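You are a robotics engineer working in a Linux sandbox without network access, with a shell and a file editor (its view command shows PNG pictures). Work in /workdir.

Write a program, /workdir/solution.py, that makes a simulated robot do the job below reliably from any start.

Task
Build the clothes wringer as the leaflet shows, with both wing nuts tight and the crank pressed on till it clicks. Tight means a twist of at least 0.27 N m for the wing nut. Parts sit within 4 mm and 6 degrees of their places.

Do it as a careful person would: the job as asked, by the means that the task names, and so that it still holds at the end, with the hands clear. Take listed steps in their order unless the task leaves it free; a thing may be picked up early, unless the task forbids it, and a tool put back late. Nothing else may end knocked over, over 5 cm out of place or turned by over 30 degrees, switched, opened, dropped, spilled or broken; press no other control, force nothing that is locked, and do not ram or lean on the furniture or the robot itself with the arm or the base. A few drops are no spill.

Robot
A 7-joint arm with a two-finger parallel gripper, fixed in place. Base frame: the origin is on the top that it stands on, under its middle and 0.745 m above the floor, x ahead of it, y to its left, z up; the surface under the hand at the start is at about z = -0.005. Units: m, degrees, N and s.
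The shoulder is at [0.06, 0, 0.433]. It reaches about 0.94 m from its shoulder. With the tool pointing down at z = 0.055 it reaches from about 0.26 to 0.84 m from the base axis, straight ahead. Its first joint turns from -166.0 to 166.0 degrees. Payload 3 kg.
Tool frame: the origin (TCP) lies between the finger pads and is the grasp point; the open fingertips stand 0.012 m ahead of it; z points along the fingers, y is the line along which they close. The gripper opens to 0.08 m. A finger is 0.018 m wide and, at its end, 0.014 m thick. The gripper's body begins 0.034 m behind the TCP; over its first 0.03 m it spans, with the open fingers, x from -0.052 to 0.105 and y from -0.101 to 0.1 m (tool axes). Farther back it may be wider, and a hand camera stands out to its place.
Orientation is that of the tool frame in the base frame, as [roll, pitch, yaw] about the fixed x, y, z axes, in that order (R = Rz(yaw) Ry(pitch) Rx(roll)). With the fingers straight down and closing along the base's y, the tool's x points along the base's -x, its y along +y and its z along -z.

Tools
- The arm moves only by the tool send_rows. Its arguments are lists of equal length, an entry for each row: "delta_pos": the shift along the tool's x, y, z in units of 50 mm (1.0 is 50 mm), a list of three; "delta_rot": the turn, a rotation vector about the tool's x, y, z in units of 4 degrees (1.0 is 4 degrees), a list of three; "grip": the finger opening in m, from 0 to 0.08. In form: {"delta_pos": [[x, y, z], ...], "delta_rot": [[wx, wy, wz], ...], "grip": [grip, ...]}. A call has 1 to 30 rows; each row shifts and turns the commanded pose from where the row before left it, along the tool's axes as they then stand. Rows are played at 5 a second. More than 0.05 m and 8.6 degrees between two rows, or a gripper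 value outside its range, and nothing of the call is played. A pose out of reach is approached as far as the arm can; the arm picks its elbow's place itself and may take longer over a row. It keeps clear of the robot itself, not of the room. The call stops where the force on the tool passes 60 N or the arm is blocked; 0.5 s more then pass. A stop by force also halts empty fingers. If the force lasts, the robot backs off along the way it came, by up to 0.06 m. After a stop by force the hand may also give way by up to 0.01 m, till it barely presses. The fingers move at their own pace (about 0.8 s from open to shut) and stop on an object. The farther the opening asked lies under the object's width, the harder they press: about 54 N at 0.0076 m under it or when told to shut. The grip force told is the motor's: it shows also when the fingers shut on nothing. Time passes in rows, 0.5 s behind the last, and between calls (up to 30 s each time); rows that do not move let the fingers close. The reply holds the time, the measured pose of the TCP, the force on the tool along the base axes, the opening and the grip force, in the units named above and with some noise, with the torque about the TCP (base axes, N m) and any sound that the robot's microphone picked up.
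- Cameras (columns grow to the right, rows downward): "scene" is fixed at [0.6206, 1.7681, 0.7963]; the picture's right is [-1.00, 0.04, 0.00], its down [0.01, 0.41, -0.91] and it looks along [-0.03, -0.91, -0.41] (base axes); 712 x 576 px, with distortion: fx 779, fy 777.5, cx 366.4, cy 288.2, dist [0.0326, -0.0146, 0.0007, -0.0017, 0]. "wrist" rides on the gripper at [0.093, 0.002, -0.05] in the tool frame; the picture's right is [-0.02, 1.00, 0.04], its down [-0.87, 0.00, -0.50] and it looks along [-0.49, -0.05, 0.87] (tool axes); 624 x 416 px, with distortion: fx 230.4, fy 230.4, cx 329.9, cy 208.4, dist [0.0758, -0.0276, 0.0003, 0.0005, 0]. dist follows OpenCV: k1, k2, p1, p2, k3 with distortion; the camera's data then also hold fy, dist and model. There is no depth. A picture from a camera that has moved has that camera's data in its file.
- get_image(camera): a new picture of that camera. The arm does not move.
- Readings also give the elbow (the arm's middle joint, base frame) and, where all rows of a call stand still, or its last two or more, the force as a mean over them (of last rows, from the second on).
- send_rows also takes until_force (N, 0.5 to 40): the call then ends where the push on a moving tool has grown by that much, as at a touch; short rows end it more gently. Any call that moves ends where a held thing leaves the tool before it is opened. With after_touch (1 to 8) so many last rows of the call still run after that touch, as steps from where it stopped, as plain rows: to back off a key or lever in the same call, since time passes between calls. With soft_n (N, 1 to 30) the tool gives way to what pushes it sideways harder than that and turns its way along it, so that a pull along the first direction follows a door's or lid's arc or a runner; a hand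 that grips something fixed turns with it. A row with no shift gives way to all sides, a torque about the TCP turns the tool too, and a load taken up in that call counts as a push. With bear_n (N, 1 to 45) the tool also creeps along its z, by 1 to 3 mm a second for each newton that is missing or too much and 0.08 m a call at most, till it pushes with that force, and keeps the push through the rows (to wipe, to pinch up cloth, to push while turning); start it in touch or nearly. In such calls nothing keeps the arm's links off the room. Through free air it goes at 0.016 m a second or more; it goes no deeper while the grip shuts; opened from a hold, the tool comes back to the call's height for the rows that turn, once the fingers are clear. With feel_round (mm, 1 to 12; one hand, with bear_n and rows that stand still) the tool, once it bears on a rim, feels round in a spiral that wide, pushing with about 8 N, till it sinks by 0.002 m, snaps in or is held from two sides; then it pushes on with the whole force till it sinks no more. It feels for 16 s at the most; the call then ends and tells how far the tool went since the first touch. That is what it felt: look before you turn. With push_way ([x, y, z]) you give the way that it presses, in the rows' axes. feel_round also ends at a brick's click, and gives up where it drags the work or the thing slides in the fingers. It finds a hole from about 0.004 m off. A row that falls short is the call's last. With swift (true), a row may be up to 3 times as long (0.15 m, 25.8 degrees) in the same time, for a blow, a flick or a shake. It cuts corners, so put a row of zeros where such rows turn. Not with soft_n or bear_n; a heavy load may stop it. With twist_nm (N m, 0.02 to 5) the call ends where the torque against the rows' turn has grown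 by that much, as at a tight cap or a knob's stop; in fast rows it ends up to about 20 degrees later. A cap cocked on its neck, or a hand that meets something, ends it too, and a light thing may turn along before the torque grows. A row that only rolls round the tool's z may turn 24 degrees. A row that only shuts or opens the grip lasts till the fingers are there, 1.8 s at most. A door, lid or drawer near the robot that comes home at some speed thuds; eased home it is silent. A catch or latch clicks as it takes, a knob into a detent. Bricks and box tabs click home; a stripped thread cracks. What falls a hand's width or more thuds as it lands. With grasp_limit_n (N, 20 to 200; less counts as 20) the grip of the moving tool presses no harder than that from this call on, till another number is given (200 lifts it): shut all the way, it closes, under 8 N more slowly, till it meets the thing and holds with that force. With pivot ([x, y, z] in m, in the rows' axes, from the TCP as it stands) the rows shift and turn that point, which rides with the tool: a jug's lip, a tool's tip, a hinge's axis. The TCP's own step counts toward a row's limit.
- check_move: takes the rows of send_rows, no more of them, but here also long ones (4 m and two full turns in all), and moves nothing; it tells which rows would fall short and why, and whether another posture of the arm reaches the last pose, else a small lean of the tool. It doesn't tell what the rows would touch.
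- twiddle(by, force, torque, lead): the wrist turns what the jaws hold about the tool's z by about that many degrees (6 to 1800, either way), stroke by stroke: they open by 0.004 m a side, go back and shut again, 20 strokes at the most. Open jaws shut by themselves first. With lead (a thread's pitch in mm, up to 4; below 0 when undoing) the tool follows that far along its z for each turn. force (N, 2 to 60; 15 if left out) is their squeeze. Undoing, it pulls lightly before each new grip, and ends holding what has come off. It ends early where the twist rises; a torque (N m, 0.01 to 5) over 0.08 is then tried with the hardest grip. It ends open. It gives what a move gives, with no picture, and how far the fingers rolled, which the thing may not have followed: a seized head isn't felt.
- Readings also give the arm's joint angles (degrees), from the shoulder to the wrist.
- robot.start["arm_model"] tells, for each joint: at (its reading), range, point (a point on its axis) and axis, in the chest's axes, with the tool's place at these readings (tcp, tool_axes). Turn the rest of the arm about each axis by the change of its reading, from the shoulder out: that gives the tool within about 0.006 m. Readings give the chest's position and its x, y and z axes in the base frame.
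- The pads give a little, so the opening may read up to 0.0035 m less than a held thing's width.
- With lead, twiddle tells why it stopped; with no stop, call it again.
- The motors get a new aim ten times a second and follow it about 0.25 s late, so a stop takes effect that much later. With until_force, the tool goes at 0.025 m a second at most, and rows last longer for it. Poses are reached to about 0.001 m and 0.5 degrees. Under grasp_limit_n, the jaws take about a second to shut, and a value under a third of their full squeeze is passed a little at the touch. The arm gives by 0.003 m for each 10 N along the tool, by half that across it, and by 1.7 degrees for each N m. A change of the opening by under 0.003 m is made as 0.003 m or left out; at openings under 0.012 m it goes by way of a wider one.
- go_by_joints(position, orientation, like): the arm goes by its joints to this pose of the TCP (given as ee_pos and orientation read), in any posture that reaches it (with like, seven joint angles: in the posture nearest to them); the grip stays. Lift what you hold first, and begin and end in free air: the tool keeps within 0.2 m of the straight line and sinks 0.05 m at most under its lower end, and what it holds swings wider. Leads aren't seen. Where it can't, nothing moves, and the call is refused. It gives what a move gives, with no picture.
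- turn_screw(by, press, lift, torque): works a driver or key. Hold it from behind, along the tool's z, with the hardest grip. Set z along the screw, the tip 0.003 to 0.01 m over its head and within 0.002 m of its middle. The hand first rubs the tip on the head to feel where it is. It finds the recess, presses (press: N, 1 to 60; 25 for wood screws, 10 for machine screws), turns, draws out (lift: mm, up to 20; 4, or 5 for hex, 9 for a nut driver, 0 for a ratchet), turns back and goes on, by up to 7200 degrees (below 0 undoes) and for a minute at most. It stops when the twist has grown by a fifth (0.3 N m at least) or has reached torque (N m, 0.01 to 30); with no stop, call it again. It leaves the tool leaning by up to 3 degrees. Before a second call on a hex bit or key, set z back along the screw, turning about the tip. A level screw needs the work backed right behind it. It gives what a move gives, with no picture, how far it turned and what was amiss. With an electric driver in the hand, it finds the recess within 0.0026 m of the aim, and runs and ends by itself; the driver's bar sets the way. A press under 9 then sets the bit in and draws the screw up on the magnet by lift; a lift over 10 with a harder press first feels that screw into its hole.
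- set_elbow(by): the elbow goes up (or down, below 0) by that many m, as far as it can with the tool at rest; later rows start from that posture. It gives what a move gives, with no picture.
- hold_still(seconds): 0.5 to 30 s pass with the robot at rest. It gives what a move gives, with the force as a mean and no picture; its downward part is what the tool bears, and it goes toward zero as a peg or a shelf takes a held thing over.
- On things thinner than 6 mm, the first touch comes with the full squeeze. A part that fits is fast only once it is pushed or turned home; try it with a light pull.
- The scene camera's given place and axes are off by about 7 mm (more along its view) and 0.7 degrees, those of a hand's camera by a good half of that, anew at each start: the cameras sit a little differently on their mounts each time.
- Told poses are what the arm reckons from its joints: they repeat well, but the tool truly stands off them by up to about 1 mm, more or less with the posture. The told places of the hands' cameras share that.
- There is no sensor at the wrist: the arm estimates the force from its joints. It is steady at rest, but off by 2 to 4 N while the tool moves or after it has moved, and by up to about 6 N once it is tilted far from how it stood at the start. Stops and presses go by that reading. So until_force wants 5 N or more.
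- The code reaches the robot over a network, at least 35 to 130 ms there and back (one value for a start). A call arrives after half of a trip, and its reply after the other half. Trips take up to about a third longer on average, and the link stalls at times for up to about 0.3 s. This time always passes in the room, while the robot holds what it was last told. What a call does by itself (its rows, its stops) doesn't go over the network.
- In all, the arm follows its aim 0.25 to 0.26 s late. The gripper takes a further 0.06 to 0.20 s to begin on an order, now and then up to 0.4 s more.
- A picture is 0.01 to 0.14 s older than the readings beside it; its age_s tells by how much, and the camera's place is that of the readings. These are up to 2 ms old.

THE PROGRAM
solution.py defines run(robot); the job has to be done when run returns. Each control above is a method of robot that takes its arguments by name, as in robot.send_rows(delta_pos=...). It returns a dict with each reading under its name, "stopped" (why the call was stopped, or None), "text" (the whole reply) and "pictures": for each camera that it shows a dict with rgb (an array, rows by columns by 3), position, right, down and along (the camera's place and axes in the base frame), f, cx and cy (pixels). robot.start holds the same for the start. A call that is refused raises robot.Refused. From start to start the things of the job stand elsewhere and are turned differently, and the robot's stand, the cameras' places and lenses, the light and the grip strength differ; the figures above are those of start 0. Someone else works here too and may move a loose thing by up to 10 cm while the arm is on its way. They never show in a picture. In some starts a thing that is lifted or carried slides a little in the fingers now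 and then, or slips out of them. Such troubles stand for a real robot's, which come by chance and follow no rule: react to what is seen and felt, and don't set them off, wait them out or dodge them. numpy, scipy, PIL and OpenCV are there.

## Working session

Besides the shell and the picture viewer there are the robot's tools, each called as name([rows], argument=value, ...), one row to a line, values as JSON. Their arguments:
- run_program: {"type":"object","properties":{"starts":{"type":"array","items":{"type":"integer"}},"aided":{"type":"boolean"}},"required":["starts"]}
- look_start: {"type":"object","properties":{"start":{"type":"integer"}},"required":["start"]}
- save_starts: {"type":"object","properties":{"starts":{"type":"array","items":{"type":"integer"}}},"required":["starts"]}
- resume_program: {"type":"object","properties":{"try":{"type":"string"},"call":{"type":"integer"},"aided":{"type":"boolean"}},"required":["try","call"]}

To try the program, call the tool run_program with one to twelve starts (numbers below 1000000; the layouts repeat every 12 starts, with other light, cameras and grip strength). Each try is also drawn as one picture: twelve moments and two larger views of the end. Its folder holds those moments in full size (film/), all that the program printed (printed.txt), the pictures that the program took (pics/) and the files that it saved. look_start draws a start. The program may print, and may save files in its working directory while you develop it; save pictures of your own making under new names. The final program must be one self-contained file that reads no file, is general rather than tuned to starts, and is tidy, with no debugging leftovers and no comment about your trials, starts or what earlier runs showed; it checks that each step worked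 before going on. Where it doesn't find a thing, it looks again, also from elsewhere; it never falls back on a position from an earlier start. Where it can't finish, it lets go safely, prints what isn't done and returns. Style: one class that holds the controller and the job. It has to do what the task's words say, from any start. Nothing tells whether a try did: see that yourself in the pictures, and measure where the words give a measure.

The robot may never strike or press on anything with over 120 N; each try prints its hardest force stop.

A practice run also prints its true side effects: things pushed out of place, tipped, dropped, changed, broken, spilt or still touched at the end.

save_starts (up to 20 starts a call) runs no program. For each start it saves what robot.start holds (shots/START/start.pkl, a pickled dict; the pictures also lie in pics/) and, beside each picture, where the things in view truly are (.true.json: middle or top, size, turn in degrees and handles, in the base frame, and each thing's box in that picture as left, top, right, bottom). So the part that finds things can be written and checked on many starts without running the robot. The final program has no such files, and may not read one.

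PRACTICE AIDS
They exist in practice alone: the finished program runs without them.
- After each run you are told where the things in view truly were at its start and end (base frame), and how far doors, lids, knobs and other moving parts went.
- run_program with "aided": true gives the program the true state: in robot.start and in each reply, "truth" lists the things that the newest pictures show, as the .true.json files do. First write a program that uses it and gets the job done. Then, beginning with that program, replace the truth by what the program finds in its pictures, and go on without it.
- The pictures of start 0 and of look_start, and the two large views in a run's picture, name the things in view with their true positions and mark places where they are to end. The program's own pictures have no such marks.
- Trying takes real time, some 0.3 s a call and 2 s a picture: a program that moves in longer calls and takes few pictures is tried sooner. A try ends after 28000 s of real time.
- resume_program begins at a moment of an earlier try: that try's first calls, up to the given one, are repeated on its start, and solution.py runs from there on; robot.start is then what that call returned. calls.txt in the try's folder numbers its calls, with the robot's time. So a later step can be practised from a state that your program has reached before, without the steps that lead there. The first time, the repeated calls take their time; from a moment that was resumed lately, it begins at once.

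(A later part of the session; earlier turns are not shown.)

```bash
cd /workdir && cat src/b_shapes.py src/b_tkinds.py
```

```text
# ---------------------------------------------------------------- the kit (mm, at the nominal size)
# The frame's axes: x runs to the crank end, y to the back, z up from the board that it stands on.

SIDES = (1, -1)
POST_X, POST_TOP, SILL_TOP = 103.15, 139.3, 41.0
STUD_Y, STUD_TOP = 21.0, 167.2
PIN_X, PIN_Y, PIN_FOOT, PIN_TOP = 66.9, -52.35, 64.45, 91.9
ROLLER_RADIUS, SHAFT_RADIUS, DRIVE_END = 19.15, 4.7, 137.5
BAR_THICK = 11.4
BOARD_TOP, BOARD_X, BOARD_Y = -0.5, (-409.0, 409.0), (-218.2, 94.2)
TABLE_TOP = -10.0


def frame_shape():
    pieces = [box(-125.6, 125.6, -71.3, 42.7, 3, 10.2)]
    for s in SIDES:
        pieces += [box(s * 95.95, s * 110.3, t * 14.65, t * 27.2, 10.2, POST_TOP) for t in SIDES]
        pieces += [box(s * 95.95, s * 110.3, -14.65, 14.65, 10.2, SILL_TOP),
                   rod(3.7, POST_TOP, STUD_TOP, s * POST_X, -s * STUD_Y, 12),
                   rod(6.1, 10.2, PIN_FOOT, s * PIN_X, PIN_Y, 12), rod(3.5, PIN_FOOT, PIN_TOP, s * PIN_X, PIN_Y, 12)]
    return pieces, []


def rests_shape():
    """The battens, chocks and pegs on the kit's board."""
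    spots = [(-357.7, 9.7, 28.4, 4.9), (-357.7, -133.1, 28.4, 4.9), (109.6, -176.6, 4.7, 20.7), (195.5, -176.6, 4.7, 20.7),
             (193.6, -109.8, 5.5, 9.4), (381.4, -95.7, 3.7, 13.3), (381.4, -171.7, 3.7, 13.3)]
    spots += [(x + s * 21, y, 5, 7) for x in (-195, -273) for y in (-3.5, -120) for s in SIDES]
    return ([box(x - a, x + a, y - b, y + b, BOARD_TOP, 7.4) for x, y, a, b in spots]
            + [rod(3.7, BOARD_TOP, 10.5, 381.4, y, 12) for y in (54, -19.4)]), []


def pan_shape():
    walls = [box(-91.3, 91.3, s * 24.3, s * 26.8, 0, 20.8) for s in SIDES]
    ends = [box(s * 88.8, s * 91.3, -24.3, 24.3, 0, 20.8) for s in SIDES]
    return walls + ends + [box(-88.8, 88.8, -24.3, 24.3, 0, 2.9)], []


def flanges(height):
    return [box(t * 8.37, t * 11.8, s * 13.65, s * 19.8, 0, height) for s in SIDES for t in SIDES]


def fork_shape():
    prongs = [box(-11.8, 11.8, s * 5.42, s * 13.65, 0, 60.3) for s in SIDES]
    return prongs + flanges(60.3) + [box(-11.8, 11.8, -5.42, 5.42, 0, 12)], []


def roller_shape(end):
    return [rod(ROLLER_RADIUS, -88.2, 88.2, sides=28), rod(SHAFT_RADIUS, 88.2, end, sides=12),
            rod(SHAFT_RADIUS, -118.2, -88.2, sides=12)], []


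def block_shape():
    return [box(-11.8, 11.8, -13.65, 13.65, 0, 14.3), rod(3.6, 14.3, 23, sides=12)] + flanges(14.3), []


def tube_shape(radius, bore, height):
    return [rod(radius, 0, height)], [(circle(bore, height, sides=16), EZ), (circle(bore, 0, sides=16), -EZ)]


def bar_shape():
    holes = [(circle(4.0, z, s * POST_X, -s * STUD_Y, 12), n) for s in SIDES for z, n in ((BAR_THICK, EZ), (0, -EZ))]
    handle = np.vstack([box(-46.5, 46.5, -8.1, 8.1, BAR_THICK, 26.5), box(-44.5, 44.5, -6.1, 6.1, 28.4, 28.5)])
    return [box(-120.5, 120.5, -27.6, 27.6, 0, BAR_THICK), handle], holes


def nut_shape():
    wing = [(6.86, 2.54), (16.82, 8.75), (18.87, 19.9), (11.72, 20.66), (6.86, 12.05)]
    hub, holes = tube_shape(7.46, 4.1, 12.54)
    return hub + [np.array([[s * x, y, z] for x, z in wing for y in (-1.45, 1.45)]) for s in SIDES], holes


def shelf_shape():
    holes = [(circle(4.2, z, s * PIN_X, 0, 12), n) for s in SIDES for z, n in ((8.4, EZ), (0, -EZ))]
    return [box(-87.9, 87.9, -17.15, 17.15, 0, 8.4)], holes


def crank_shape():
    return ([rod(9.7, 0, 18.9), box(6, 44, -6.1, 6.1, 8.6, 18.9), rod(8.37, 18.9, 63.8, 37)],
            [(circle(5, 0, sides=12), -EZ)])


def finger_shape():
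    """A shut finger in tool axes: the tip with its pad, the slanted shank and the root."""
    return [box(-8.7, 8.7, 0, 14.5, -6, 12), box(-10.5, 10.5, 12, 26.4, -36, -23),
            np.vstack([box(-8.7, 8.7, 8, 15.5, -6.1, -6), box(-10.5, 10.5, 19, 26.4, -23, -22.9)])], []


def palm_shape(camera_place):
    """The rest of the hand in tool axes: body, the box on its back, the camera with its stalk, and the flange."""
    body = np.vstack([box(-17, 17, -97, 97, -35, -34), box(-20.5, 20.5, -103, 101, -44, -40),
                      box(-26, 26, -103, 101, -108, -100)])
    camera = np.vstack([apply(shift(place) @ turn(EY, -34), box(-13, 13, -14, 14, -23, 1))
                        for place in ([88, 0, -50], camera_place / MM)])
    stalk = np.vstack([box(28, 29, -5, 5, -102, -90), box(90, 91, -5, 5, -72, -60)])
    return [body, box(-52, -26, -16, 16, -84, -46), camera, stalk, rod(46, -250, -98, sides=10),
            box(-36, 36, -100, 100, -148, -106)], []


def wrist_shape():
    """The wrist joint and the end of the forearm, which runs along z."""
    return [np.vstack([circle(radius, z, sides=8) for radius, z in ((66, -130), (66, 28), (34, 64))])], []


def robot_shape(margin):
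    """The robot's plinth, with a margin round it, and its trunk, in the base frame."""
    plinth = np.vstack([rod(30 + margin, -20, 135, s * 152, t * 152, 12) for s in SIDES for t in SIDES])
    return [plinth, rod(115, 107, 520, 30, 0, 10)], []


def backdrop_shape():
    """The room that the leaflet and the laundry tub take behind the board, in the frame's axes."""
    leaflet = np.vstack([box(-350, 175, 112, 400, -20, -10), box(-350, 175, 260, 400, 269, 270)])
    return [leaflet, box(-750, -330, 105, 400, -20, 110)], []


def pad_marks(opening):
    """Points and directions along the sharp edges of the black finger pads, in tool axes."""
    lines = np.array([[(-8.3, 1.5, -6.0), (-8.3, 7, -6.0)], [(-7, 8.35, -6.0), (7, 8.35, -6.0)],
                      [(8.3, 9.66, -4), (8.3, 9.66, 6)], [(6.7, 2, 10.67), (6.7, 8.5, 10.67)],
                      [(-8.3, 0.07, -5), (-8.3, 0.07, 1)]]) * MM + EY * opening / 2
    lines = np.vstack([lines, lines * [1, -1, 1]])
    return np.vstack([np.linspace(a, b, 8) for a, b in lines]), np.repeat(unit(lines[:, 1] - lines[:, 0]), 8, 0)


def kit(scale, hand):
    """The kinds of part. rests: which way is down, in the part's axes, and the turn after which it looks the same.

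    A large part lies as its first rest tells, unless it has fallen.
    """
    upright, on_side, still = (-EZ, 180), (EX, 180), (-EZ, 1)
    table = {
        "pan": (1, "blue", pan_shape(), [upright, (EZ, 180), (EY, 360), (EX, 360)]),
        "top roller": (1, "red", roller_shape(118.2), [on_side]),
        "bar": (1, "brown", bar_shape(), [upright, (EY, 360), (unit([0, 0.61, 0.79]), 360)]),
        "drive roller": (1, "pale", roller_shape(DRIVE_END), [(EX, 360)]),
        "shelf": (1, "pale", shelf_shape(), [upright, (EY, 180)]),
        "fork": (2, "red", fork_shape(), [upright, (EX, 360), (EY, 360), (EZ, 180)]),
        "guide": (2, "yellow", tube_shape(10.43, 3.9, 22.8), [still, on_side]),
        "crank": (1, "black and brown", crank_shape(), [(unit([0.21, 0, -1]), 360), (EY, 360), (-EY, 360)]),
        "nut": (2, "brass", nut_shape(), [upright] + [(unit([x, 1, 0]), 360) for x in (0, 0.33, -0.33)]),
        "block": (2, "black", block_shape(), [upright, (EX, 360), (EY, 360)]),
        "washer": (2, "steel and pale", tube_shape(10.6, 3.9, 3.0), [still]),
        "spring": (2, "steel", tube_shape(7.1, 4.9, 20.7), [still, on_side])}
    kinds = {}
    for name, (count, colour, shape, rests) in table.items():
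        large = np.ptp(np.vstack(shape[0]), axis=0).max() > 100
        s = solid(*shape, step=4 if large else 2, scale=scale)
        clear = [grasp for grasp in grasps(name, scale)
                 if all(gap(piece, (s, np.eye(4)), MM) > 0.8 * MM for piece in hand(grasp.G, grasp.width + 12 * MM))]
        kinds[name] = Record(name=name, count=count, colour=colour, rests=rests[:1] if large else rests, falls=rests,
                             large=large, tube=rests[0] is still, solid=s, grasps=clear)
    coils = [(circle(6.2, z), side * EZ) for z in (6, 10.3, 14.7) for side in SIDES]
    kinds["spring"].solid.pattern = solid([rod(6.2, 2, 18.7)], coils, step=2, scale=scale)
    thin = kinds["washer"].solid
    thin.left = thin.right = np.sign(thin.points - thin.middle) * EZ
    return kinds


def grasps(name, scale):
    """The ways to hold a kind of part.

    G is the tool's pose in the part's axes as the fingers close, and H once the part is lifted. fits: it may go into
    its seat so. firm: it sits in the fingers just so. grounded: the fingertips go down till they touch the table.
    """
    found = []

    def add(centre, closing, approach, width, depths, pitches, cost=0.0, roll=0.0, squares=False, **traits):
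        base = pose(np.array([cross(closing, approach), closing, approach]).T, np.array(centre) * scale * MM)
        for rank, depth in enumerate(depths):
            for pitch in pitches:
                G, H = (base @ turn(EX, r) @ turn(EY, pitch) @ at_mm(0, 0, -depth) for r in (roll, 0 if squares else roll))
                found.append(Record(G=G, H=H, width=width * scale * MM, cost=cost + 0.4 * rank,
                                    **{"fits": True, "firm": True, "grounded": False, **traits}))

    def add_by_tips(lowest, closing, down, width, leans, cost, **traits):
        """Grasps in which the lowest corners of the fingertips close on a given point."""
        for lean in leans:
            tipped = turn(closing, lean)[:3, :3]
            corner = 8.7 / scale * np.sign(lean) * (tipped @ cross(down, closing))
            add(lowest - corner, closing, tipped @ down, width, [12], [0], cost, fits=False, grounded=True, **traits)

    steep, slanted = (0, 8, -8, 16, -16, 24, -24, 31, -31), (38, -38, 45, -45, 52, -52, 60, -60)
    across = (75, -75, 90, -90, 110, -110)
    if name == "pan":
        for x in (0, 16, -16, 24, -24, 32, -32):
            add((x, 0, 15), EY, -EZ, 53.6, [6.5], steep[:3], abs(x) / 50)
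        add((74, 0, 10.4), EY, -EZ, 53.6, [6], slanted + (120, -120, 128, -128, 135, -135), 2, fits=False)
        for side in SIDES:
            add((0, -20, 10.4), side * EZ, EY, 20.8, [3], steep[:5], 2, fits=False)
    elif "roller" in name:
        for z in (0, 14, -14, 26, -26):
            for side in SIDES:
                add((0, 0, z), side * EY, EX, 2 * ROLLER_RADIUS, [3], steep, abs(z) / 50)
    elif name == "fork":
        for y in (0, 11, -11):
            add((0, y, 54), EX, -EZ, 23.6, [4, 7], steep, abs(y) / 40)
        add((0, 0, 48), EX, -EZ, 23.6, [4], slanted, 0.5)
        add((0, 0, 48), EY, -EZ, 39.6, [4, 6], slanted, 1)
        for closing, width in ((EX, 23.6), (EY, 39.6)):
            add((0, 0, 30), closing, -EZ, width, [5], across, 1, fits=False)
            add((0, 0, 12), closing, -EZ, width, [4], (128, -128, 135, -135, 142, -142, 180), 1, fits=False)
    elif name == "block":
        for y in (0, 6, -6, 11, -11):
            add((0, y, 9), EX, -EZ, 23.6, [5, 8], steep if y else steep + slanted, abs(y) / 40)
        add((0, 0, 8), EY, -EZ, 39.6, [5, 7], steep + slanted, 3)
        for closing, width in ((EX, 23.6), (EY, 39.6)):
            add((0, 0, 7), closing, -EZ, width, [6], across + (135, -135, 160, -160), 1, fits=False)
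    elif name in ("spring", "guide"):
        width, depths = (15, [4, 7, 10, 12]) if name == "spring" else (20.9, [3, 7.5, 10])
        add((0, 0, 14), EY, -EZ, width, depths, steep + slanted)
        add((0, 0, 11), EY, -EZ, width, [7], across[:4], 1, fits=False)
        add((0, 0, 11), EZ, EX, 20.7 if name == "spring" else 22.8, [7], steep[:1], 3, fits=False)
    elif name == "washer":
        add((0, 0, 1.5), EY, -EZ, 21.2, [8, 9.5, 11], steep[:3])
    elif name == "bar":
        for x in (0, 18, -18, 34, -34):
            add((x, 0, 22), EY, -EZ, 16.2, [6.5, 9], steep, abs(x) / 25)
            for roll in (10, -10):
                add((x, 0, 22), EY, -EZ, 17.2, [9, 11, 13], steep, 2.5 + abs(x) / 25, roll, True, fits=False)
            for roll in (14, -14, 20, -20, 25, -25):
                _, closing, up = turn(EX, roll)[:3, :3].T
                edge = np.array([x, -27.6 * np.sign(roll), 17.5 * abs(closing[2]) / scale + 0.7])
                reach = (np.array([x, 8.1 * np.sign(roll), 26.5]) - edge) @ closing
                add_by_tips(edge + closing * reach / 2, closing, -up, abs(reach), (0, 12, -12, 24, -24), abs(roll) / 3, firm=False)
        for side in SIDES:
            for roll in (0, 18, -18, 26, -26):
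                add((0, -20, 5.7), side * EZ, EY, 11.4 + abs(roll) / 8, [4], steep[:5], 2 + abs(roll) / 10, roll, True, fits=False)
        for x in (0, 62, -62, 82, -82, 102, -102):
            add((x, 0, 6), EY, -EZ, 55.2, [9, 13], steep[:1] + steep[3:] + slanted[:4], 2 + abs(x) / 25, fits=False)
    elif name == "nut":
        add((0, 0, 8), EY, -EZ, 14.9, [6], steep[:5])
        add((0, 0, 19), EX, -EZ, 37.7, [2], steep[:5], 1)
        for tips in unit([[x, y, 0] for x in SIDES for y in (0, 0.3, -0.3)]):
            for down in (cross(EZ, tips), cross(tips, EZ)):
                add_by_tips(EZ * 17.5 + down * (7.46 - 2 / scale), tips, down, 37.7 - 3 * abs(tips[1]),
                            (0, 20, -20) + slanted[:6], 1)
    elif name == "shelf":
        for x in (0, 20, -20, 36, -36):
            for roll in (14, -14, 0):
                add((x, 0, 4.2), EY, -EZ, 35.3 if roll else 34.3, [9.5], steep[:5], abs(x) / 25, roll)
        for x in (0, 35, -35, 70, -70):
            for side in SIDES:
                add((x, -11, 4.2), side * EZ, EY, 8.4, [4], steep[:5], 1 + abs(x) / 25, fits=False)
    elif name == "crank":
        for side in SIDES:
            add((0, 0, 12), side * EY, -EZ, 19.4, [3, 6], (24, 31, 38, 45, 52, -24, -31, -38, -45, -52))
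            for closing in (EX, EY):
                add((37, 0, 50), side * closing, -EZ, 16.7, [4, 8], (0, 16, -16) + slanted + across, 1, fits=False)
            for up in SIDES:
                add((3, 0, 9.45), side * EZ, up * EY, 18.9, [4], (0, 16, -16), 2, fits=False)
    return found


def pinches(s, T):
    """Ways to pinch a part from above however it lies, deepest first. It may turn between the pads."""
    points, found = apply(T, s.points), []
    for heading in range(0, 360, 15):
        for aside in (0, 5, -5):
            over = shift(points.mean(0)) @ turn(EZ, heading) @ turn(EY, 180) @ at_mm(aside, 0, 0)
            x, y, _ = apply(inverse(over), points).T
            low, high = (end(y[np.abs(x) < 10 * MM]) for end in (np.min, np.max))
            beside = [x[beyond] for beyond in (y < low - MM, y > high + MM) if beyond.any()]
            wedged = any(sides.min() < 0 < sides.max() for sides in beside)
            found += [Record(G=(G := inverse(T) @ over @ shift(EY * (low + high) / 2) @ turn(EY, pitch) @ at_mm(0, 0, -depth)),
                             H=G, width=high - low, cost=(depth / 7) ** 3 + abs(aside) / 5 + len(beside), fits=False,
                             firm=False, grounded=False)
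                      for pitch in (0, 20, -20, 38, -38) for depth in (5, 7.5, 10, 12.5) if high - low < 0.066 and not wedged]
    return sorted(found, key=lambda grasp: grasp.cost)


def lookalikes(kind, T):
    """The poses in which a part looks as it does at T; a round one that lies is turned with its x about down."""
    if not kind.tube and "roller" not in kind.name:
        return [T] if kind.name == "crank" else [T, T @ turn(EZ, 180)]
    flip = about(kind.solid.middle, turn(EX, 180))
    if abs(T[2, 2]) > 0.7:
        return [(T if T[2, 2] > 0 else T @ flip) @ turn(EZ, a) for a in range(0, 360, 15)]
    T = T @ turn(EZ, np.degrees(np.arctan2(-T[2, 1], -T[2, 0])))
    return [P @ turn(EZ, a) for P in [T, T @ flip][:1 if kind.name == "drive roller" else 2] for a in (0, 10, -10, 20, -20)]


def unspun(kind, T, like):
    """The pose T, but for a round part without the turn about its own axis that sets it apart from the other pose."""
    if not kind.tube and "roller" not in kind.name:
        return T
    return pose(swing(like[:3, 2], T[:3, 2])[:3, :3] @ like[:3, :3], T[:3, 3])


def upward(T):
    """The way up for the tool at T; beside the robot's plinth it also leads away from that."""
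    return unit(EZ + unit(T[:3, 3] * [1, 1, 0]) * (np.abs(T[:2, 3]).max() < 0.25))


def backward(T):
    """The way up that keeps to the plane of the pads."""
    return unit(upward(T) - T[:3, 1] * (T[:3, 1] @ upward(T)))
```

```bash
cd /workdir && cat src/a_geom.py src/c_vision.py
```

```text
"""Builds the hand clothes wringer from its kit, step by step as its leaflet shows."""
from types import SimpleNamespace as Record

import cv2
import numpy as np
from scipy import ndimage
from scipy.sparse import csr_matrix
from scipy.sparse.csgraph import dijkstra
from scipy.spatial import ConvexHull
from scipy.spatial.transform import Rotation

MM = 0.001
LET_GO = 5 * MM  # how much wider than a part the fingers open to let it go
FREE_AIR = 14 * MM  # the room that the hand keeps when it moves quickly
SEEN = 0.27  # the share of its edges that the pictures must bear out for a part to count as there
TIGHT = 0.52  # the twist that a wing nut gets (N m), well over the 0.27 asked for
EX, EY, EZ = np.eye(3)
LEVEL = (np.eye(3), (20, 20, 0.1, 0.02, 0.02, 20))  # the freedom of a thing that slides on a level top


# ---------------------------------------------------------------- poses

def unit(v):
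    v = np.asarray(v, float)
    return v / (np.sqrt((v * v).sum(-1, keepdims=True)) + 1e-12)


def norm(v):
    return float(np.linalg.norm(v))


def dot(a, b):
    return (a * b).sum(-1)


def cross(a, b):
    return np.array([a[1] * b[2] - a[2] * b[1], a[2] * b[0] - a[0] * b[2], a[0] * b[1] - a[1] * b[0]])


def rotation(vector):
    return cv2.Rodrigues(np.array(vector, float))[0]


def rotvec(matrix):
    return Rotation.from_matrix(matrix[:3, :3]).as_rotvec()


def pose(axes, place):
    T = np.eye(4)
    T[:3, :3], T[:3, 3] = axes, place
    return T


def shift(vector):
    return pose(np.eye(3), vector)


def raised(T, height):
    return shift(EZ * height) @ T


def at_mm(x, y, z):
    return shift(np.array([x, y, z]) * MM)


def turn(axis, degrees):
    return pose(rotation(unit(axis) * np.radians(degrees)), 0)


def inverse(T):
    return pose(T[:3, :3].T, -T[:3, 3] @ T[:3, :3])


def apply(T, points):
    return np.asarray(points, float) @ T[:3, :3].T + T[:3, 3]


def about(point, T):
    """The turn T, made about a point instead of the origin."""
    return shift(point) @ T @ shift(-np.asarray(point))


def angle(a, b):
    return float(np.degrees(np.arctan2(norm(cross(a, b)), a @ b)))


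def turn_between(A, B):
    return float(np.degrees(np.arccos(np.clip((np.sum(A[:3, :3] * B[:3, :3]) - 1) / 2, -1, 1))))


def rounded(T):
    """A pose as finely as the robot keeps it, so that rows add up without drift."""
    return pose(T[:3, :3], T[:3, 3].round(4))


def swing(a, b):
    """The shortest turn that takes direction a to direction b."""
    axis = cross(a, b)
    return turn(axis if norm(axis) > 1e-9 else cross(a, EX + EY / 3), angle(a, b))


# ---------------------------------------------------------------- solids: unions of convex pieces

def box(x0, x1, y0, y1, z0, z1):
    return np.array([[x, y, z] for x in (x0, x1) for y in (y0, y1) for z in (z0, z1)], float)


def circle(radius, z, x=0.0, y=0.0, sides=20):
    a = (np.arange(sides) + 0.5) * 2 * np.pi / sides
    r = radius * (1 + 2.5 / sides ** 2)
    return np.c_[x + r * np.cos(a), y + r * np.sin(a), np.full(sides, float(z))]


def rod(radius, z0, z1, x=0.0, y=0.0, sides=20):
    return np.vstack([circle(radius, z, x, y, sides) for z in (z0, z1)])


def solid(pieces, holes=(), step=2.5, scale=1.0):
    """A solid from the corners of its pieces and the rims of its holes (mm), with points along its edges."""
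    planes, edges, count = [], [], 0
    for corners in pieces:
        hull = ConvexHull(corners)
        faces = hull.equations
        planes.append(faces[np.unique(faces.round(4) + 0.0, axis=0, return_index=True)[1]])
        for f, (triangle, beside) in enumerate(zip(hull.simplices + count, hull.neighbors)):
            for k, g in enumerate(beside):
                if f < g and faces[f, :3] @ faces[g, :3] < 0.9999:
                    edges.append((triangle[k - 1], triangle[k - 2], faces[f, :3], faces[g, :3], False))
        count += len(corners)
    for rim, normal in holes:
        edges += [(count + k, count + (k + 1) % len(rim), normal, normal, True) for k in range(len(rim))]
        count += len(rim)
    corners = np.vstack(list(pieces) + [rim for rim, _ in holes])
    first, second, left, right, drawn = (np.array(column) for column in zip(*edges))
    counts = np.maximum(1, np.round(np.linalg.norm(corners[second] - corners[first], axis=1) / step)).astype(int)
    edge = np.repeat(np.arange(len(edges)), counts)
    share = np.concatenate([(np.arange(n) + 0.5) / n for n in counts])[:, None]
    size = scale * MM
    a, b = corners[first[edge]] * size, corners[second[edge]] * size
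    points, along, left, right = a + (b - a) * share, unit(b - a), left[edge], right[edge]
    s = Record(planes=np.vstack(planes) * [1, 1, 1, size], corners=np.vstack(pieces) * size,
               pieces=[p * size for p in pieces], starts=np.cumsum([0] + [len(p) for p in planes[:-1]]))
    s.middle, s.half = (s.corners.min(0) + s.corners.max(0)) / 2, np.ptp(s.corners, axis=0) / 2
    s.radius, s.pattern = np.linalg.norm(s.corners - s.middle, axis=1).max(), None
    filled = sum(distance(s, points + 0.2 * MM * (np.cos(t) * left + np.sin(t) * np.cross(along, left))) < 0
                 for t in (np.arange(16) + 0.5) * np.pi / 8)
    smooth = (np.sum(left * right, 1) > 0.85) & ~drawn[edge]
    keep = drawn[edge] | np.where(smooth, filled <= 8, (filled != 8) & (filled < 15))
    s.points, s.along, s.left, s.right, s.smooth = (v[keep] for v in (points, along, left, right, smooth))
    s.src = (first[edge][keep], second[edge][keep], share[keep])  # DEV
    return s


def distance(s, points):
    """Signed distance of points from a solid, a little short of the truth near its edges."""
    heights = s.planes[:, :3] @ points.T + s.planes[:, 3:]
    return np.min([h.max(0) for h in np.split(heights, s.starts[1:])], axis=0)


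def gap(a, b, limit):
    """The distance between two (solid, pose) pairs, where it is under the limit."""
    least = limit
    for (s, S), (t, T) in ((a, b), (b, a)):
        relative = inverse(S) @ T
        if np.any(np.abs(apply(relative, t.middle) - s.middle) > s.half + t.radius + limit):
            return limit
        points = apply(relative, t.points)
        points = points[np.all(np.abs(points - s.middle) < s.half + limit, axis=1)]
        if len(points):
            least = min(least, distance(s, points).min())
    return least


def hidden(s, points, eye, slack=0.3 * MM):
    """Which of the points the solid hides from the eye (all in the solid's axes)."""
    planes = s.planes.astype(np.float32)
    near = planes[:, :3] @ points.T.astype(np.float32) + (planes[:, 3:] + np.float32(slack))
    far = (planes[:, :3] @ eye + planes[:, 3] + slack).astype(np.float32)[:, None]
    crossing = near / (near - far + np.float32(1e-12))
    enter = np.where(near > 0, np.where(far > 0, 2, crossing), 0)
    leave = np.where((far > 0) & (near <= 0), crossing, 1)
    cuts = s.starts[1:]
    return np.any([a.max(0) < b.min(0) for a, b in zip(np.split(enter, cuts), np.split(leave, cuts))], axis=0)


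def edges_seen(s, eye):
    """Indices of the edge points of a solid that show from the eye (in the solid's axes)."""
    sight = eye - s.points
    left, right = np.sum(sight * s.left, 1) > 0, np.sum(sight * s.right, 1) > 0
    index = np.flatnonzero(np.where(s.smooth, left ^ right, left | right))
    return index[~hidden(s, s.points[index], eye)]


# ---------------------------------------------------------------- pictures

def make_view(picture):
    """A picture with its camera: T takes camera axes to the base frame."""
    u, _, vt = np.linalg.svd(np.array([picture[k] for k in ("right", "down", "along")], float).T)
    K = np.diag([picture["f"], picture.get("fy", picture["f"]), 1.0])
    K[:2, 2] = picture["cx"] - 0.5, picture["cy"] - 0.5
    rgb = np.ascontiguousarray(picture["rgb"], np.uint8)
    root = np.sqrt(cv2.GaussianBlur(rgb.astype(np.float32), (0, 0), 0.6) + 12) * 20
    mix = np.float32([[0.33, 0.34, 0.33], [0.9, -0.9, 0], [0.4, 0.4, -0.8]])
    told = pose(u @ vt, picture["position"])
    return Record(rgb=rgb, tone=cv2.transform(root, mix), told=told, T=told, K=K, f=float(picture["f"]),
                  dist=np.array(picture.get("dist", np.zeros(5)), float), free=np.ones(rgb.shape[:2], bool), maps={})


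def project(view, points):
    """Pixels of points in the base frame; those out of the camera's sight fall far outside the picture."""
    c = (np.asarray(points) - view.T[:3, 3]) @ view.T[:3, :3]
    depth = np.maximum(c[..., 2], 1e-4)
    x, y = c[..., 0] / depth, c[..., 1] / depth
    r = np.minimum(x * x + y * y, 4.0)
    k1, k2, p1, p2, k3 = view.dist
    radial = 1 + r * (k1 + r * (k2 + r * k3)) + (r < 4) * 2 * (p1 * y + p2 * x)
    return np.stack([(x * radial + p2 * r) * view.K[0, 0] + view.K[0, 2],
                     (y * radial + p1 * r) * view.K[1, 1] + view.K[1, 2]], -1)


def camera_rays(view, pixels):
    flat = cv2.undistortPointsIter(np.asarray(pixels, float).reshape(-1, 1, 2), view.K, view.dist, None, None,
                                   (cv2.TERM_CRITERIA_COUNT, 20, 0)).reshape(-1, 2)
    return unit(np.c_[flat, np.ones(len(flat))])


def in_sight(view, pixels, margin=4):
    """Which pixels lie in the picture and are not covered by the hand."""
    h, w = view.free.shape
    u, v = pixels[..., 0], pixels[..., 1]
    inside = (u > margin) & (v > margin) & (u < w - 1 - margin) & (v < h - 1 - margin)
    return inside & view.free[np.clip(v + 0.5, 0, h - 1).astype(int), np.clip(u + 0.5, 0, w - 1).astype(int)]


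def sample(image, pixels):
    grid = np.clip(pixels, -9, 9999).astype(np.float32).reshape(len(pixels), -1, 2)
    values = cv2.remap(image, grid, None, cv2.INTER_LINEAR, borderMode=cv2.BORDER_REPLICATE)
    return values.reshape(pixels.shape[:-1] + image.shape[2:])


def unblocked(view, points, others):
    """Which points none of the other (solid, pose) pairs hides."""
    eye, clear = view.T[:3, 3], np.ones(len(points), bool)
    reach = np.linalg.norm(points - eye, axis=1)
    rays = (points - eye) / reach[:, None]
    for s, T in others:
        middle = apply(T, s.middle) - eye
        ahead = rays @ middle
        near = clear & (middle @ middle - ahead ** 2 < s.radius ** 2) & (ahead < reach + s.radius)
        if near.any():
            back = inverse(T)
            clear[near] = ~hidden(s, apply(back, points[near]), apply(back, eye))
    return clear


def edge_pixels(view, points, along, others=()):
    """Those of the edge points that a view shows: their places, pixels and normals in the picture."""
    pixels = project(view, points)
    tangent = project(view, points + along * MM) - pixels
    per_mm = view.f * MM / np.linalg.norm(points - view.T[:3, 3], axis=1)
    keep = in_sight(view, pixels) & (np.linalg.norm(tangent, axis=1) > 0.25 * per_mm)
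    keep[keep] = unblocked(view, points[keep], others)
    view.kept = keep  # DEV
    return points[keep], pixels[keep], unit(tangent[keep, ::-1] * [1, -1])


def outline(s, T, view, others=()):
    """The edge points of a solid at pose T that a view shows."""
    index = edges_seen(s, apply(inverse(T), view.T[:3, 3]))
    view.index = index  # DEV
    return edge_pixels(view, apply(T, s.points[index]), s.along[index] @ T[:3, :3].T, others)


def steps_across(view, pixels, normals, reach, count=3):
    """Offsets (px) and heights of the strongest steps in the picture across each edge point."""
    offsets = np.arange(-reach - 1.25, reach + 1.3, 0.5)
    line = pixels[:, None] + normals[:, None] * offsets[:, None]
    side = (normals[:, ::-1] * [-1.3, 1.3])[:, None]
    profile = sum(sample(view.tone, line + side * k) for k in (-1, 0, 1)) / 3
    slope = np.linalg.norm(profile[:, 3:] - profile[:, :-3], axis=2)
    before, here, after = slope[:, :-2], slope[:, 1:-1], slope[:, 2:]
    height = np.where((here > before) & (here >= after), here, 0)
    place = offsets[1:-4] + 0.75 + 0.25 * (after - before) / np.maximum(2 * here - before - after, 1e-3) * (height > 0)
    best = np.argsort(-height, axis=1)[:, :count]
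    return np.take_along_axis(place, best, 1), np.take_along_axis(height, best, 1)


def edge_terms(view, points, pixels, normals, sigma, faint=12.0):
    """For each edge point: the picture's steps near it, how far to trust them, and its pixels of shift per metre."""
    place, height = steps_across(view, pixels, normals, np.ceil(2.2 * sigma + 0.5))
    moved = project(view, points[:, None] + np.eye(3) * 1e-5) - pixels[:, None]
    return Record(points=points, place=place, trust=height ** 2 / (height ** 2 + faint ** 2),
                  gain=np.einsum("nij,nj->ni", moved, normals) / 1e-5)


def match_steps(place, trust, moved, sigma):
    """Softly assigns edge points to steps: weight and offset for each point."""
    w = trust * np.exp(-0.5 * ((place - moved[:, None]) / sigma) ** 2)
    total = w.sum(1)
    return total / (total + 0.25), (w * place).sum(1) / (total + 1e-9)


def edge_maps(view, spread):
    """For eight directions, how much like an edge the picture is at or near each pixel (0 to 255)."""
    if spread not in view.maps:
        gx, gy = (cv2.Sobel(view.tone, -1, dx, 1 - dx, scale=1 / 8) for dx in (1, 0))
        a, b = (cv2.GaussianBlur(cv2.transform(m, np.ones((1, 3))), (0, 0), 0.6) for m in (gx * gx - gy * gy, 2 * gx * gy))
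        power = cv2.magnitude(a, b) + 1e-3
        crest = power / (power + 4.5 ** 2) * np.sqrt(power / cv2.dilate(power, np.ones((3, 3))))
        disc = cv2.getStructuringElement(cv2.MORPH_ELLIPSE, (2 * spread + 1,) * 2)
        maps = []
        for t in np.arange(8, dtype=np.float32) * np.float32(np.pi / 4):
            m = cv2.convertScaleAbs(crest * np.maximum((a * np.cos(t) + b * np.sin(t)) / power, 0) ** 2, alpha=255)
            maps.append(cv2.GaussianBlur(cv2.dilate(m, disc), (0, 0), 0.7 * spread) if spread else m)
        view.maps[spread] = np.array(maps)
    return view.maps[spread]


def edge_response(view, pixels, normals, spread):
    direction = np.round(np.arctan2(normals[:, 1], normals[:, 0]) * 8 / np.pi).astype(int) % 8
    h, w = view.free.shape
    u, v = (np.clip(pixels[..., k] + 0.5, 0, n - 1).astype(int) for k, n in enumerate((w, h)))
    return edge_maps(view, spread).ravel()[(direction * h + v) * w + u] / 255


def support(s, T, views, others=(), spread=0):
    """The share of the solid's visible edges, and more loosely of the pattern on it, that the pictures bear out."""
    found = [edge_response(view, *outline(s, T, view, others)[1:], spread) for view in views]
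    share = float(np.concatenate(found).sum() / (sum(map(len, found)) + 0.05 * len(s.points)))
    return (share + support(s.pattern, T, views, others, 2)) / 2 if s.pattern else share


def best_shift(s, T, views, shifts, spread, others=(), most=60):
    """Tries the pose at each of the shifts; gives the best score and pose."""
    total, count = np.zeros(len(shifts)), 6
    for view in views:
        points, pixels, normals = outline(s.pattern or s, T, view, others)
        few = np.linspace(0, len(points) - 1, min(most, len(points))).astype(int)
        slopes = (project(view, points[few, None] + np.eye(3) * MM) - pixels[few, None]) / MM
        moved = (shifts @ slopes.transpose(1, 0, 2).reshape(3, -1)).reshape(len(shifts), -1, 2)
        total += edge_response(view, pixels[few] + moved, normals[few], spread).sum(1)
        count += len(few)
    best = int(np.argmax(total))
    return total[best] / count, shift(shifts[best]) @ T


def grid(reach, step, heights=(0.0,)):
    side = np.arange(-(reach // step), reach // step + 1) * step
    return np.array([[x, y, z] for x in side for y in side for z in heights if np.hypot(x, y) <= reach])


def refine(s, T, views, sigmas=(3, 2, 1.3, 0.9, 0.6), others=(), slack=None):
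    """Moves a pose until the solid's edges lie on those in the pictures.

    slack = (axes, six spreads in mm and degrees) holds the pose near the one given, along and about those axes.
    """
    axes, spreads = slack or (np.eye(3), (30, 30, 30, 60, 60, 60))
    root = np.kron(np.eye(2), axes[:3, :3].T) / (np.array(spreads) * np.repeat([MM, np.pi / 180], 3))[:, None]
    hold, gone = root.T @ root, np.zeros(6)
    for sigma in sigmas:
        middle = apply(T, s.middle)
        terms = [edge_terms(view, *seen, sigma) for view in views if len((seen := outline(s, T, view, others))[0])]
        if not terms:
            break
        J = np.vstack([np.c_[e.gain, np.cross(e.points - middle, e.gain)] for e in terms])
        place, trust = np.vstack([e.place for e in terms]), np.vstack([e.trust for e in terms])
        x = np.zeros(6)
        for _ in range(5):
            weight, offset = match_steps(place, trust, J @ x, sigma)
            x = np.linalg.solve((J.T * weight) @ J + hold, J.T @ (weight * offset) - hold @ gone)
        T = shift(x[:3]) @ about(middle, pose(rotation(x[3:]), 0)) @ T
        gone += x
    return T


def silhouette(view, s, T, grow=0):
    """The pixels that a solid at pose T covers."""
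    mask = np.zeros(view.free.shape, np.uint8)
    for piece in s.pieces:
        corners = apply(T, piece)
        if np.all((corners - view.T[:3, 3]) @ view.T[:3, 2] > 5 * MM):
            rim = cv2.convexHull(np.round(project(view, corners) * 8).astype(np.int32))
            cv2.fillConvexPoly(mask, rim, 1, shift=3)
            if grow:
                cv2.polylines(mask, [rim], True, 1, 2 * grow, shift=3)
    return mask > 0


def covered(view, things):
    """The pixels that any of the (solid, pose) pairs covers."""
    key = b"".join(T.tobytes() for _, T in things)
    if view.maps.get("things") != key:
        view.maps.update(things=key, covered=np.any([silhouette(view, s, T, 2) for s, T in things], axis=0))
    return view.maps["covered"]


def above(value, low, high):
    return np.clip((value - low) / (high - low), 0, 1)


def colour_map(view, colour):
    """How much each pixel looks like the colour (0 to 1), judged against the grey of the kit's board."""
    if colour not in view.maps:
        r, g, b = np.moveaxis(np.log(cv2.GaussianBlur(view.rgb.astype(np.float32), (0, 0), 0.8) + 8) - view.grey, 2, 0)
        red, yellow = r - g, g - b
        plain = above(np.abs(red) + np.abs(yellow), 0.4, 0.25)
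        black, brown = above(g, -0.45, -0.85) * plain, above(red, 0.1, 0.18) * above(red + yellow, 0.24, 0.36)
        slope = cv2.magnitude(*(cv2.Sobel(view.tone[..., 0], -1, dx, 1 - dx) for dx in (1, 0)))
        busy = above(cv2.medianBlur(cv2.convertScaleAbs(slope, alpha=2.5), 11).astype(np.float32), 30, 130)
        pale, steel = above(g, 0.1, 0.3) * view.board, busy * plain * above(g, -1.2, -0.6)
        found = {"blue": above(red + yellow, -0.15, -0.35), "red": above(red, 0.28, 0.42),
                 "brown": brown * above(red, 0.6, 0.45), "yellow": above(yellow - red, 0.15, 0.4),
                 "brass": above(yellow, 0.25, 0.45) * above(yellow - red, 0.05, 0.25),
                 "black": black, "black and brown": np.maximum(black, brown),
                 "pale": pale, "steel": steel, "steel and pale": np.maximum(steel, pale * above(red + yellow, 0.3, 0.2))}[colour]
        view.maps[colour] = (found * 255).astype(np.uint8)
    return view.maps[colour]
```

```bash
cd /workdir && cat dev/L.py dev/ov.sh dev/ev.sh dev/ln.sh dev/sl.py dev/nu.py dev/ed.py dev/run_x.py; ls runs | tail -30
```

```text
import sys,pickle,glob,json,time,os
sys.path.insert(0,'/workdir/dev')
from mont import mont, Image
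for _f in sorted(glob.glob('/workdir/src/*.py')): exec(compile(open(_f).read(),_f,'exec')) if not os.path.basename(_f)[0] in 'efghijk' else None
exec(compile(''.join(open(_f).read() for _f in sorted(glob.glob('/workdir/src/[e-k]_*.py'))),'cls','exec'))
np.set_printoptions(precision=2,suppress=True,linewidth=220)
def log(*a): print(*a)
def shot(run,n):
    d=pickle.load(open(f'/workdir/runs/{run}/shots/{n:03d}.pkl','rb')); p=d['pic']; p['rgb']=cv2.imdecode(p['rgb'],1)
    v=make_view(p); v.tool=v.told@inverse(d['mount']); v.T=v.told@d['lens']; v.opening=d['opening']; v.mount=d['mount']; v.id=n; v.q=d['q']; v.lens=d['lens']
    return v
def shots(run): return [shot(run,i+1) for i in range(len(glob.glob(f'/workdir/runs/{run}/shots/*.pkl')))]
def truth(k):
    return json.load(open(glob.glob(f'/workdir/shots/{k}/pics/*scene.true.json')[0]))
def overlay(v,items,zoom=1,centre=None,rad=None,size=300,colour=(255,0,255),gamma=.8,occl=True):
    if centre is None:
        h,w=v.rgb.shape[:2]; M=np.array([[-zoom,0,(w-1)*zoom],[0,-zoom,(h-1)*zoom]],float); sz=(int(w*zoom),int(h*zoom))
    else:
        uv=project(v,centre); r=rad*v.f/max(.02,(centre-v.T[:3,3])@v.T[:3,2]); z=size/(2*r); M=np.array([[-z,0,size/2+uv[0]*z],[0,-z,size/2+uv[1]*z]]); sz=(size,size)
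    im=cv2.warpAffine(v.rgb,M,sz,flags=cv2.INTER_CUBIC); im=(255*(im/255.)**gamma).astype(np.uint8)
    for i,(s,T) in enumerate(items):
        _,px,n=outline(s,T,v,[o for j,o in enumerate(items) if j!=i] if occl else ())
        for p,q in zip(px@M[:,:2].T+M[:,2],n):
            t=np.array([-q[1],q[0]])*1.0; cv2.line(im,tuple(((p-t)*16).astype(int)),tuple(((p+t)*16).astype(int)),colour,1,cv2.LINE_AA,4)
    return Image.fromarray(im)
def load7(k):
    V=shots(f'007_start{k}'); F,sc,lens=pickle.load(open('/workdir/dev/cal007.pkl','rb'))[k]
    for v in V: v.T=v.told@lens; v.lens=lens
    return V,F,sc
K7=[0,1,3,4,5,6,7,8,9,10,11]

def ortho(V,F,z,x0=-560,x1=560,y0=-300,y1=260,res=1.25,ticks=True):
    X,Y=np.meshgrid(np.arange(x0,x1,res),np.arange(y1,y0,-res)); P=apply(F,np.stack([X,Y,np.full_like(X,z)],-1)*MM); A=[]
    for v in V:
        px=project(v,P); a=sample(v.rgb,px).astype(np.float32); d=P-v.T[:3,3]; a[~in_sight(v,px)|(np.linalg.norm(d,axis=-1)>-2*d[...,2])]=np.nan; A.append(a)
    A=np.sort(np.array(A),0); n=(~np.isnan(A)).sum(0); im=np.nan_to_num(np.take_along_axis(A,(np.maximum(n-1,0)//2)[None],0)[0]).astype(np.uint8).copy()
    if ticks:
      for x in range(-500,600,100):
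        for y in range(-300,500,100): cv2.drawMarker(im,(int((x-x0)/res),int((y1-y)/res)),(255,0,0),0,6)
    return Image.fromarray(im)
def fitdims(build,P,free,inst,sigmas=(3,2,1.5,1,.7,.6,.6),posew=.3,step=2):
    for sg in sigmas:
        pc,ho=build(Record(**P)); c0=np.vstack(pc+[h for h,_ in ho]); D=[]
        for k in free:
            a,b=build(Record(**{**P,k:P[k]+.01})); D.append((np.vstack(a+[h for h,_ in b])-c0)/.01*MM)
        n=len(free)+6*len(inst); Js=[];Pl=[];Tr=[]
        for i,o in enumerate(inst):
            s=o.s=solid(pc,ho,step=step,scale=o.scale); f,g,sh=s.src; o.mid=apply(o.T,s.middle)
            for v in o.views:
                seen=outline(s,o.T,v,getattr(o,'others',()))
                if not len(seen[0]): continue
                idx=v.index[v.kept]; e=edge_terms(v,*seen,sg); J=np.zeros((len(idx),n))
                for k,d in enumerate(D): J[:,k]=(((d[f]*(1-sh)+d[g]*sh)[idx]@o.T[:3,:3].T*o.scale)*e.gain).sum(1)
                b=len(free)+6*i; J[:,b:b+3]=e.gain*MM; J[:,b+3:b+6]=np.cross(e.points-o.mid,e.gain)*.01
                Js.append(J);Pl.append(e.place);Tr.append(e.trust)
        J=np.vstack(Js);Pl=np.vstack(Pl);Tr=np.vstack(Tr);x=np.zeros(n)
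        reg=np.ones(n)*posew; reg[:len(free)]=max(1,20*(sg-1)**2)
        for it in range(6):
            w,r=match_steps(Pl,Tr,J@x,sg); x=np.linalg.solve((J.T*w)@J+np.diag(reg),J.T@(w*r))
        for k,name in enumerate(free): P[name]=P[name]+float(x[k])
        for i,o in enumerate(inst):
            b=len(free)+6*i; o.T=shift(x[b:b+3]*MM)@about(o.mid,pose(rotation(x[b+3:b+6]*.01),0))@o.T
    print('w',w.mean().round(3),'rms',np.sqrt((w*(r-J@x)**2).sum()/w.sum()).round(3),{k:round(P[k],2) for k in free})
    for o in inst: o.s=solid(*build(Record(**P)),step=step,scale=o.scale)
    return P

NM={'drip pan':'pan','top bar':'bar','feed shelf':'shelf','bearing fork':'fork','pressure block':'block','cloth guide':'guide'}
def nm(t): return NM.get(t['name'],t['name'].split()[-1] if 'roller' not in t['name'] else t['name'])
def builder7(k):
    V,F,sc=load7(k); b=WringerBuilder(Record(start=pickle.load(open(f'/workdir/runs/007_start{k}/info.pkl','rb'))['start'])); b.scale,b.lens=sc,V[0].lens; b.set_scene(F); b.steps=b.seats()
    for v in V: b.balance(v)
    return b,V
def why(b,T,opening,things):
    a=b.posture(T); r=[]
    if not np.isfinite(b.strain(T)): r.append(f'arm(b{a.bend:.0f},s{a.spare/MM:.0f})')
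    names=['table','board','frame','rests','robot','back']+[next(p.kind.name for p in b.parts if p.T is t[1]) for t in things[6:]]
    for n,piece,least in zip('PFF',b.hand(T,opening),(2.5,.4,.4)):
        for m,t in zip(names,things):
            g=gap(piece,t,.005)/MM
            if g<least: r.append(f'{n}:{m}{g:.1f}')
    return ','.join(r[:3]) or 'OK'
def whypick(b,p,most=10):
    R=[]
    for g in p.kind.grasps:
        for T in lookalikes(p.kind,p.T):
            H=T@g.G; l=angle(H[:3,2],-EZ)
            if l<60 and (abs(H[2,1])<.3 or p.kind.name in('bar','block','crank')): R.append(f'w{g.width/MM:.0f}l{l*np.sign(H[2,0]):.0f} '+why(b,H,g.width+.006,b.obstacles(p)))
    print(p.kind.name,apply(inverse(b.frame),p.T[:3,3])/MM,'down',-p.T[2,:3],' | '.join(sorted(R,key=len)[:most]))
def state(run,call=None):
    f=f'/workdir/runs/{run}/states/{call:04d}.pkl' if call else sorted(glob.glob(f'/workdir/runs/{run}/states/*.pkl'))[-1]
    b=WringerBuilder.__new__(WringerBuilder); b.__dict__.update(pickle.load(open(f,'rb'))[0]); F=b.frame; b.set_scene(b.site); b.frame=F; b.fixed[2]=b.stand=(b.stand[0],F)
    for p in b.parts+b.steps: p.kind=b.kinds[p.kind.name]
    return b
def meta(run,n): return pickle.load(open(f'/workdir/runs/{run}/shots/{n:03d}.pkl','rb'))
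def at_shot(run,n,b=None):
    b=b or state(run); d=meta(run,n); b.frame=d['frame']; b.fixed[2]=b.stand=(b.stand[0],b.frame); b.tool=b.aim=d['tool']; b.opening=b.grip=d['opening']; b.hold=d['hold']; b.held=None; b.mirages=[]; b.shunned=[]
    for p,(nme,T,st) in zip(b.parts,d['parts']): p.T=T; p.seat=st or None; p.near=None
    if d['held']: b.held=b.parts[d['heldi']] if 'heldi' in d else [p for p in b.parts if p.kind.name==d['held'] and not p.seat][0]
    return b
def views(b,run,ids):
    V=[shot(run,i) for i in ids]
    for v in V: v.T=v.told@b.lens; b.balance(v)
    return V
def first(run): return state(run,int(sorted(os.listdir(f'/workdir/runs/{run}/states'))[0][:4]))
def nsurvey(run): return open(f'/workdir/runs/{run}/log.txt').read().split('== CHECK')[0].count('  shot')
exec('def describe'+open('/workdir/dev/devlib.py').read().split('def describe')[1].split('def show')[0])
#!/bin/bash
# ov.sh RUNNUMBER : one line of events per start
for d in $(ls -d /workdir/runs/$1_start* | sort -V); do echo -n "${d##*_start}: "; grep -E "CHECK|LOST|SLID|DROP|FAILED|MOVED|NOT SEATED|REPLAN|NO PLAN|NO WAY|missing \['|EXAMINE|TIGHT F|PINCH|Error|crack|Refused" $d/log.txt | sed 's/== CHECK \([0-9]*\) call \([0-9]*\) real \([0-9]*\).*/[\1@\2]/; s/^plan \([a-z]*\).*PINCH/pinch-\1/; s/DROPPED \([a-z]*\).*/DROP-\1/; s/REPLAN \(.\)[a-z]* \(.\)[a-z]* \(.\).*/R\1\2\3/; s/TAKE FAILED/TF/' | tr '\n' ' ' | python -c "
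import sys,re
t=sys.stdin.read()
print(re.sub(r'\[\d+@\d+\] (?=\[\d)','',t)[:${2:-700}])"; done
#!/bin/bash
# ev.sh run from-label [n] [width] : events after a checkpoint
sed -n "/== CHECK $2 /,\$p" /workdir/runs/$1/log.txt | grep -v "^  play\|^  shot\|^  review\|^follow\|^travel.*\] False" | sed "s/\.0,/,/g; s/\.0\]/]/g; s/  */ /g; s/\[ /[/g; s/'//g; s/, /,/g" | cut -c1-${4:-170} | head -${3:-30}
#!/bin/bash
# ln.sh run from to [width]: raw log lines, compacted
sed -n "$2,$3p" /workdir/runs/$1/log.txt | grep -v "^  review\|^follow" | sed "s/\.0,/,/g; s/\.0\]/]/g; s/  */ /g; s/\[ /[/g; s/'//g; s/, /,/g; s/the force on the tool changed.*/touch/; s/until_force/uf/; s/ call.*cpu [0-9]*//; s/; the commanded.*//" | cut -c1-${4:-190}
import re,glob,sys,numpy as np
for f in sorted(glob.glob(f'/workdir/runs/{sys.argv[1]}_*/log.txt')):
    out=[]; G=[]; plan=''; last=None; n=0
    for l in open(f):
        if l.startswith('plan'): plan=l; last=None
        if l.startswith('took'): G.append(float(l.split()[-1])); n=0
        if l.startswith('  play'): n+=1
        if l.startswith('hold'):
            m=re.findall(r'TRUE\[(.*?)\]',l); h=re.match(r'hold ([a-z ]+) ([\d.]+) \[(.*?)\] \[(.*?)\]',l)
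            e=np.array(m[0].split(),float) if m else np.zeros(3); last=f"{h[1][:5]}#{len(G)} s{h[2]} z{e[2]:.0f} p{float(h[4].split()[1]):.0f}"
            if abs(e[2])>2.5 and float(h[2])<1.5: out.append('missed '+last)
        if l.startswith('SLID'): out.append(last)
        if l.startswith('DROPPED'): out.append(f'DROP {l.split()[1]}#{len(G)}'+('(pinch)' if 'PINCH' in plan else '')+f'@{n}')
    print(f.split('/')[-2].replace('_start',':'),'F%.0f'%np.median(G or [0]),' | '.join(out))
import re,glob,sys,numpy as np,collections
R=collections.defaultdict(list)
for f in sorted(glob.glob(f'/workdir/runs/{sys.argv[1]}_*/log.txt')):
    t=open(f).read().split('\nplan ')
    for a,nx in zip(t[1:],t[2:]+['']):
        h=a.split('\n')[0]
        if not h.startswith('nut'): continue
        m=re.search(r'took nut width ([\d.]+) ([\d.]+) \[(.*?)\]',a)
        if not m: continue
        up=np.array(re.search(r'up \[(.*?)\]',h)[1].split(),float); G=np.array(re.search(r'G\[(.*?)\]',h)[1].split(),float); l=re.findall(r' l(\d+) ',h)
        nup=re.search(r'up \[(.*?)\]',nx.split('\n')[0]) if nx.startswith('nut') else None
        res='DROP' if 'DROPPED' in a else 'seat' if 'seen nut' in a else 'up' if nup and float(nup[1].split()[2])>.9 else 'lie'
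        key=('pinch' if 'PINCH' in h else 'stand' if up[2]>.9 else 'tips', '' if 'PINCH' in h else f'w{float(m[1]):.0f}'[:2]+f' Gz{G[2]:.0f}')
        R[key].append(f"{f.split('/')[-2][2:].replace('_start',':')} l{l[0]}>{l[1]} {float(m[2])-float(m[1]):+.1f} {res}")
for k in sorted(R): print(k,' | '.join(R[k]) if k[0]!='stand' else collections.Counter(r.split()[-1] for r in R[k]))
def sub(p,a,b,new):
    p='/workdir/'+p; s=open(p).read(); i=s.index(a); j=s.index(b,i) if b else len(s); open(p,'w').write(s[:i]+new+s[j:])
def rep(p,*pairs):
    p='/workdir/'+p; s=open(p).read()
    for a,b in zip(pairs[::2],pairs[1::2]):
        assert a in s,(p,a); s=s.replace(a,b)
    open(p,'w').write(s)
def run(robot):
    import re
    b = WringerBuilder(robot); out = []; rng = np.random.default_rng(0)
    for k in range(260):
        az = rng.choice([0, 20, 38, 45, 45, 52, 70]); z = rng.choice([0.005, 0.03, 0.06, 0.09, 0.12]); lean = rng.choice([0, 15, 30]) * rng.choice([-1, 1])
        hd = az + rng.uniform(-40, 220); grip = rng.choice([0.02, 0.05]); o = turn(EZ, az)[:3, 0]
        R = turn(EZ, hd) @ turn(EY, 180 + lean)
        if R[:3, 2] @ o > 0.1: R = turn(EZ, hd) @ turn(EY, 180 - lean)
        A, B = shift(o * 0.48 + EZ * z) @ R, shift(o * 0.18 + EZ * z) @ R
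        poses = b.between(b.tool, A, 0.3, 60) + [B]
        rows = [inverse(p) @ q for p, q in zip([b.tool] + poses, poses)]
        try:
            r = robot.check_move(delta_pos=[(row[:3, 3] / 0.05).tolist() for row in rows], delta_rot=[(np.degrees(rotvec(row)) / 4).tolist() for row in rows], grip=[float(grip)] * len(rows))
        except robot.Refused as e:
            print(e); continue
        out.append((A, B, grip, len(rows), r['text']))
    pickle.dump(out, open('probe.pkl', 'wb')); print(time.time() - _T0)
022_start9
023_start0
023_start2
023_start5
023_start9
024_start0
024_start1
024_start10
024_start11
024_start14
024_start3
024_start4
024_start6
024_start7
024_start8
025_start24
025_start25
025_start26
025_start27
025_start28
025_start29
025_start30
025_start31
025_start32
025_start33
025_start34
025_start35
026_start26
027_start2
x
```

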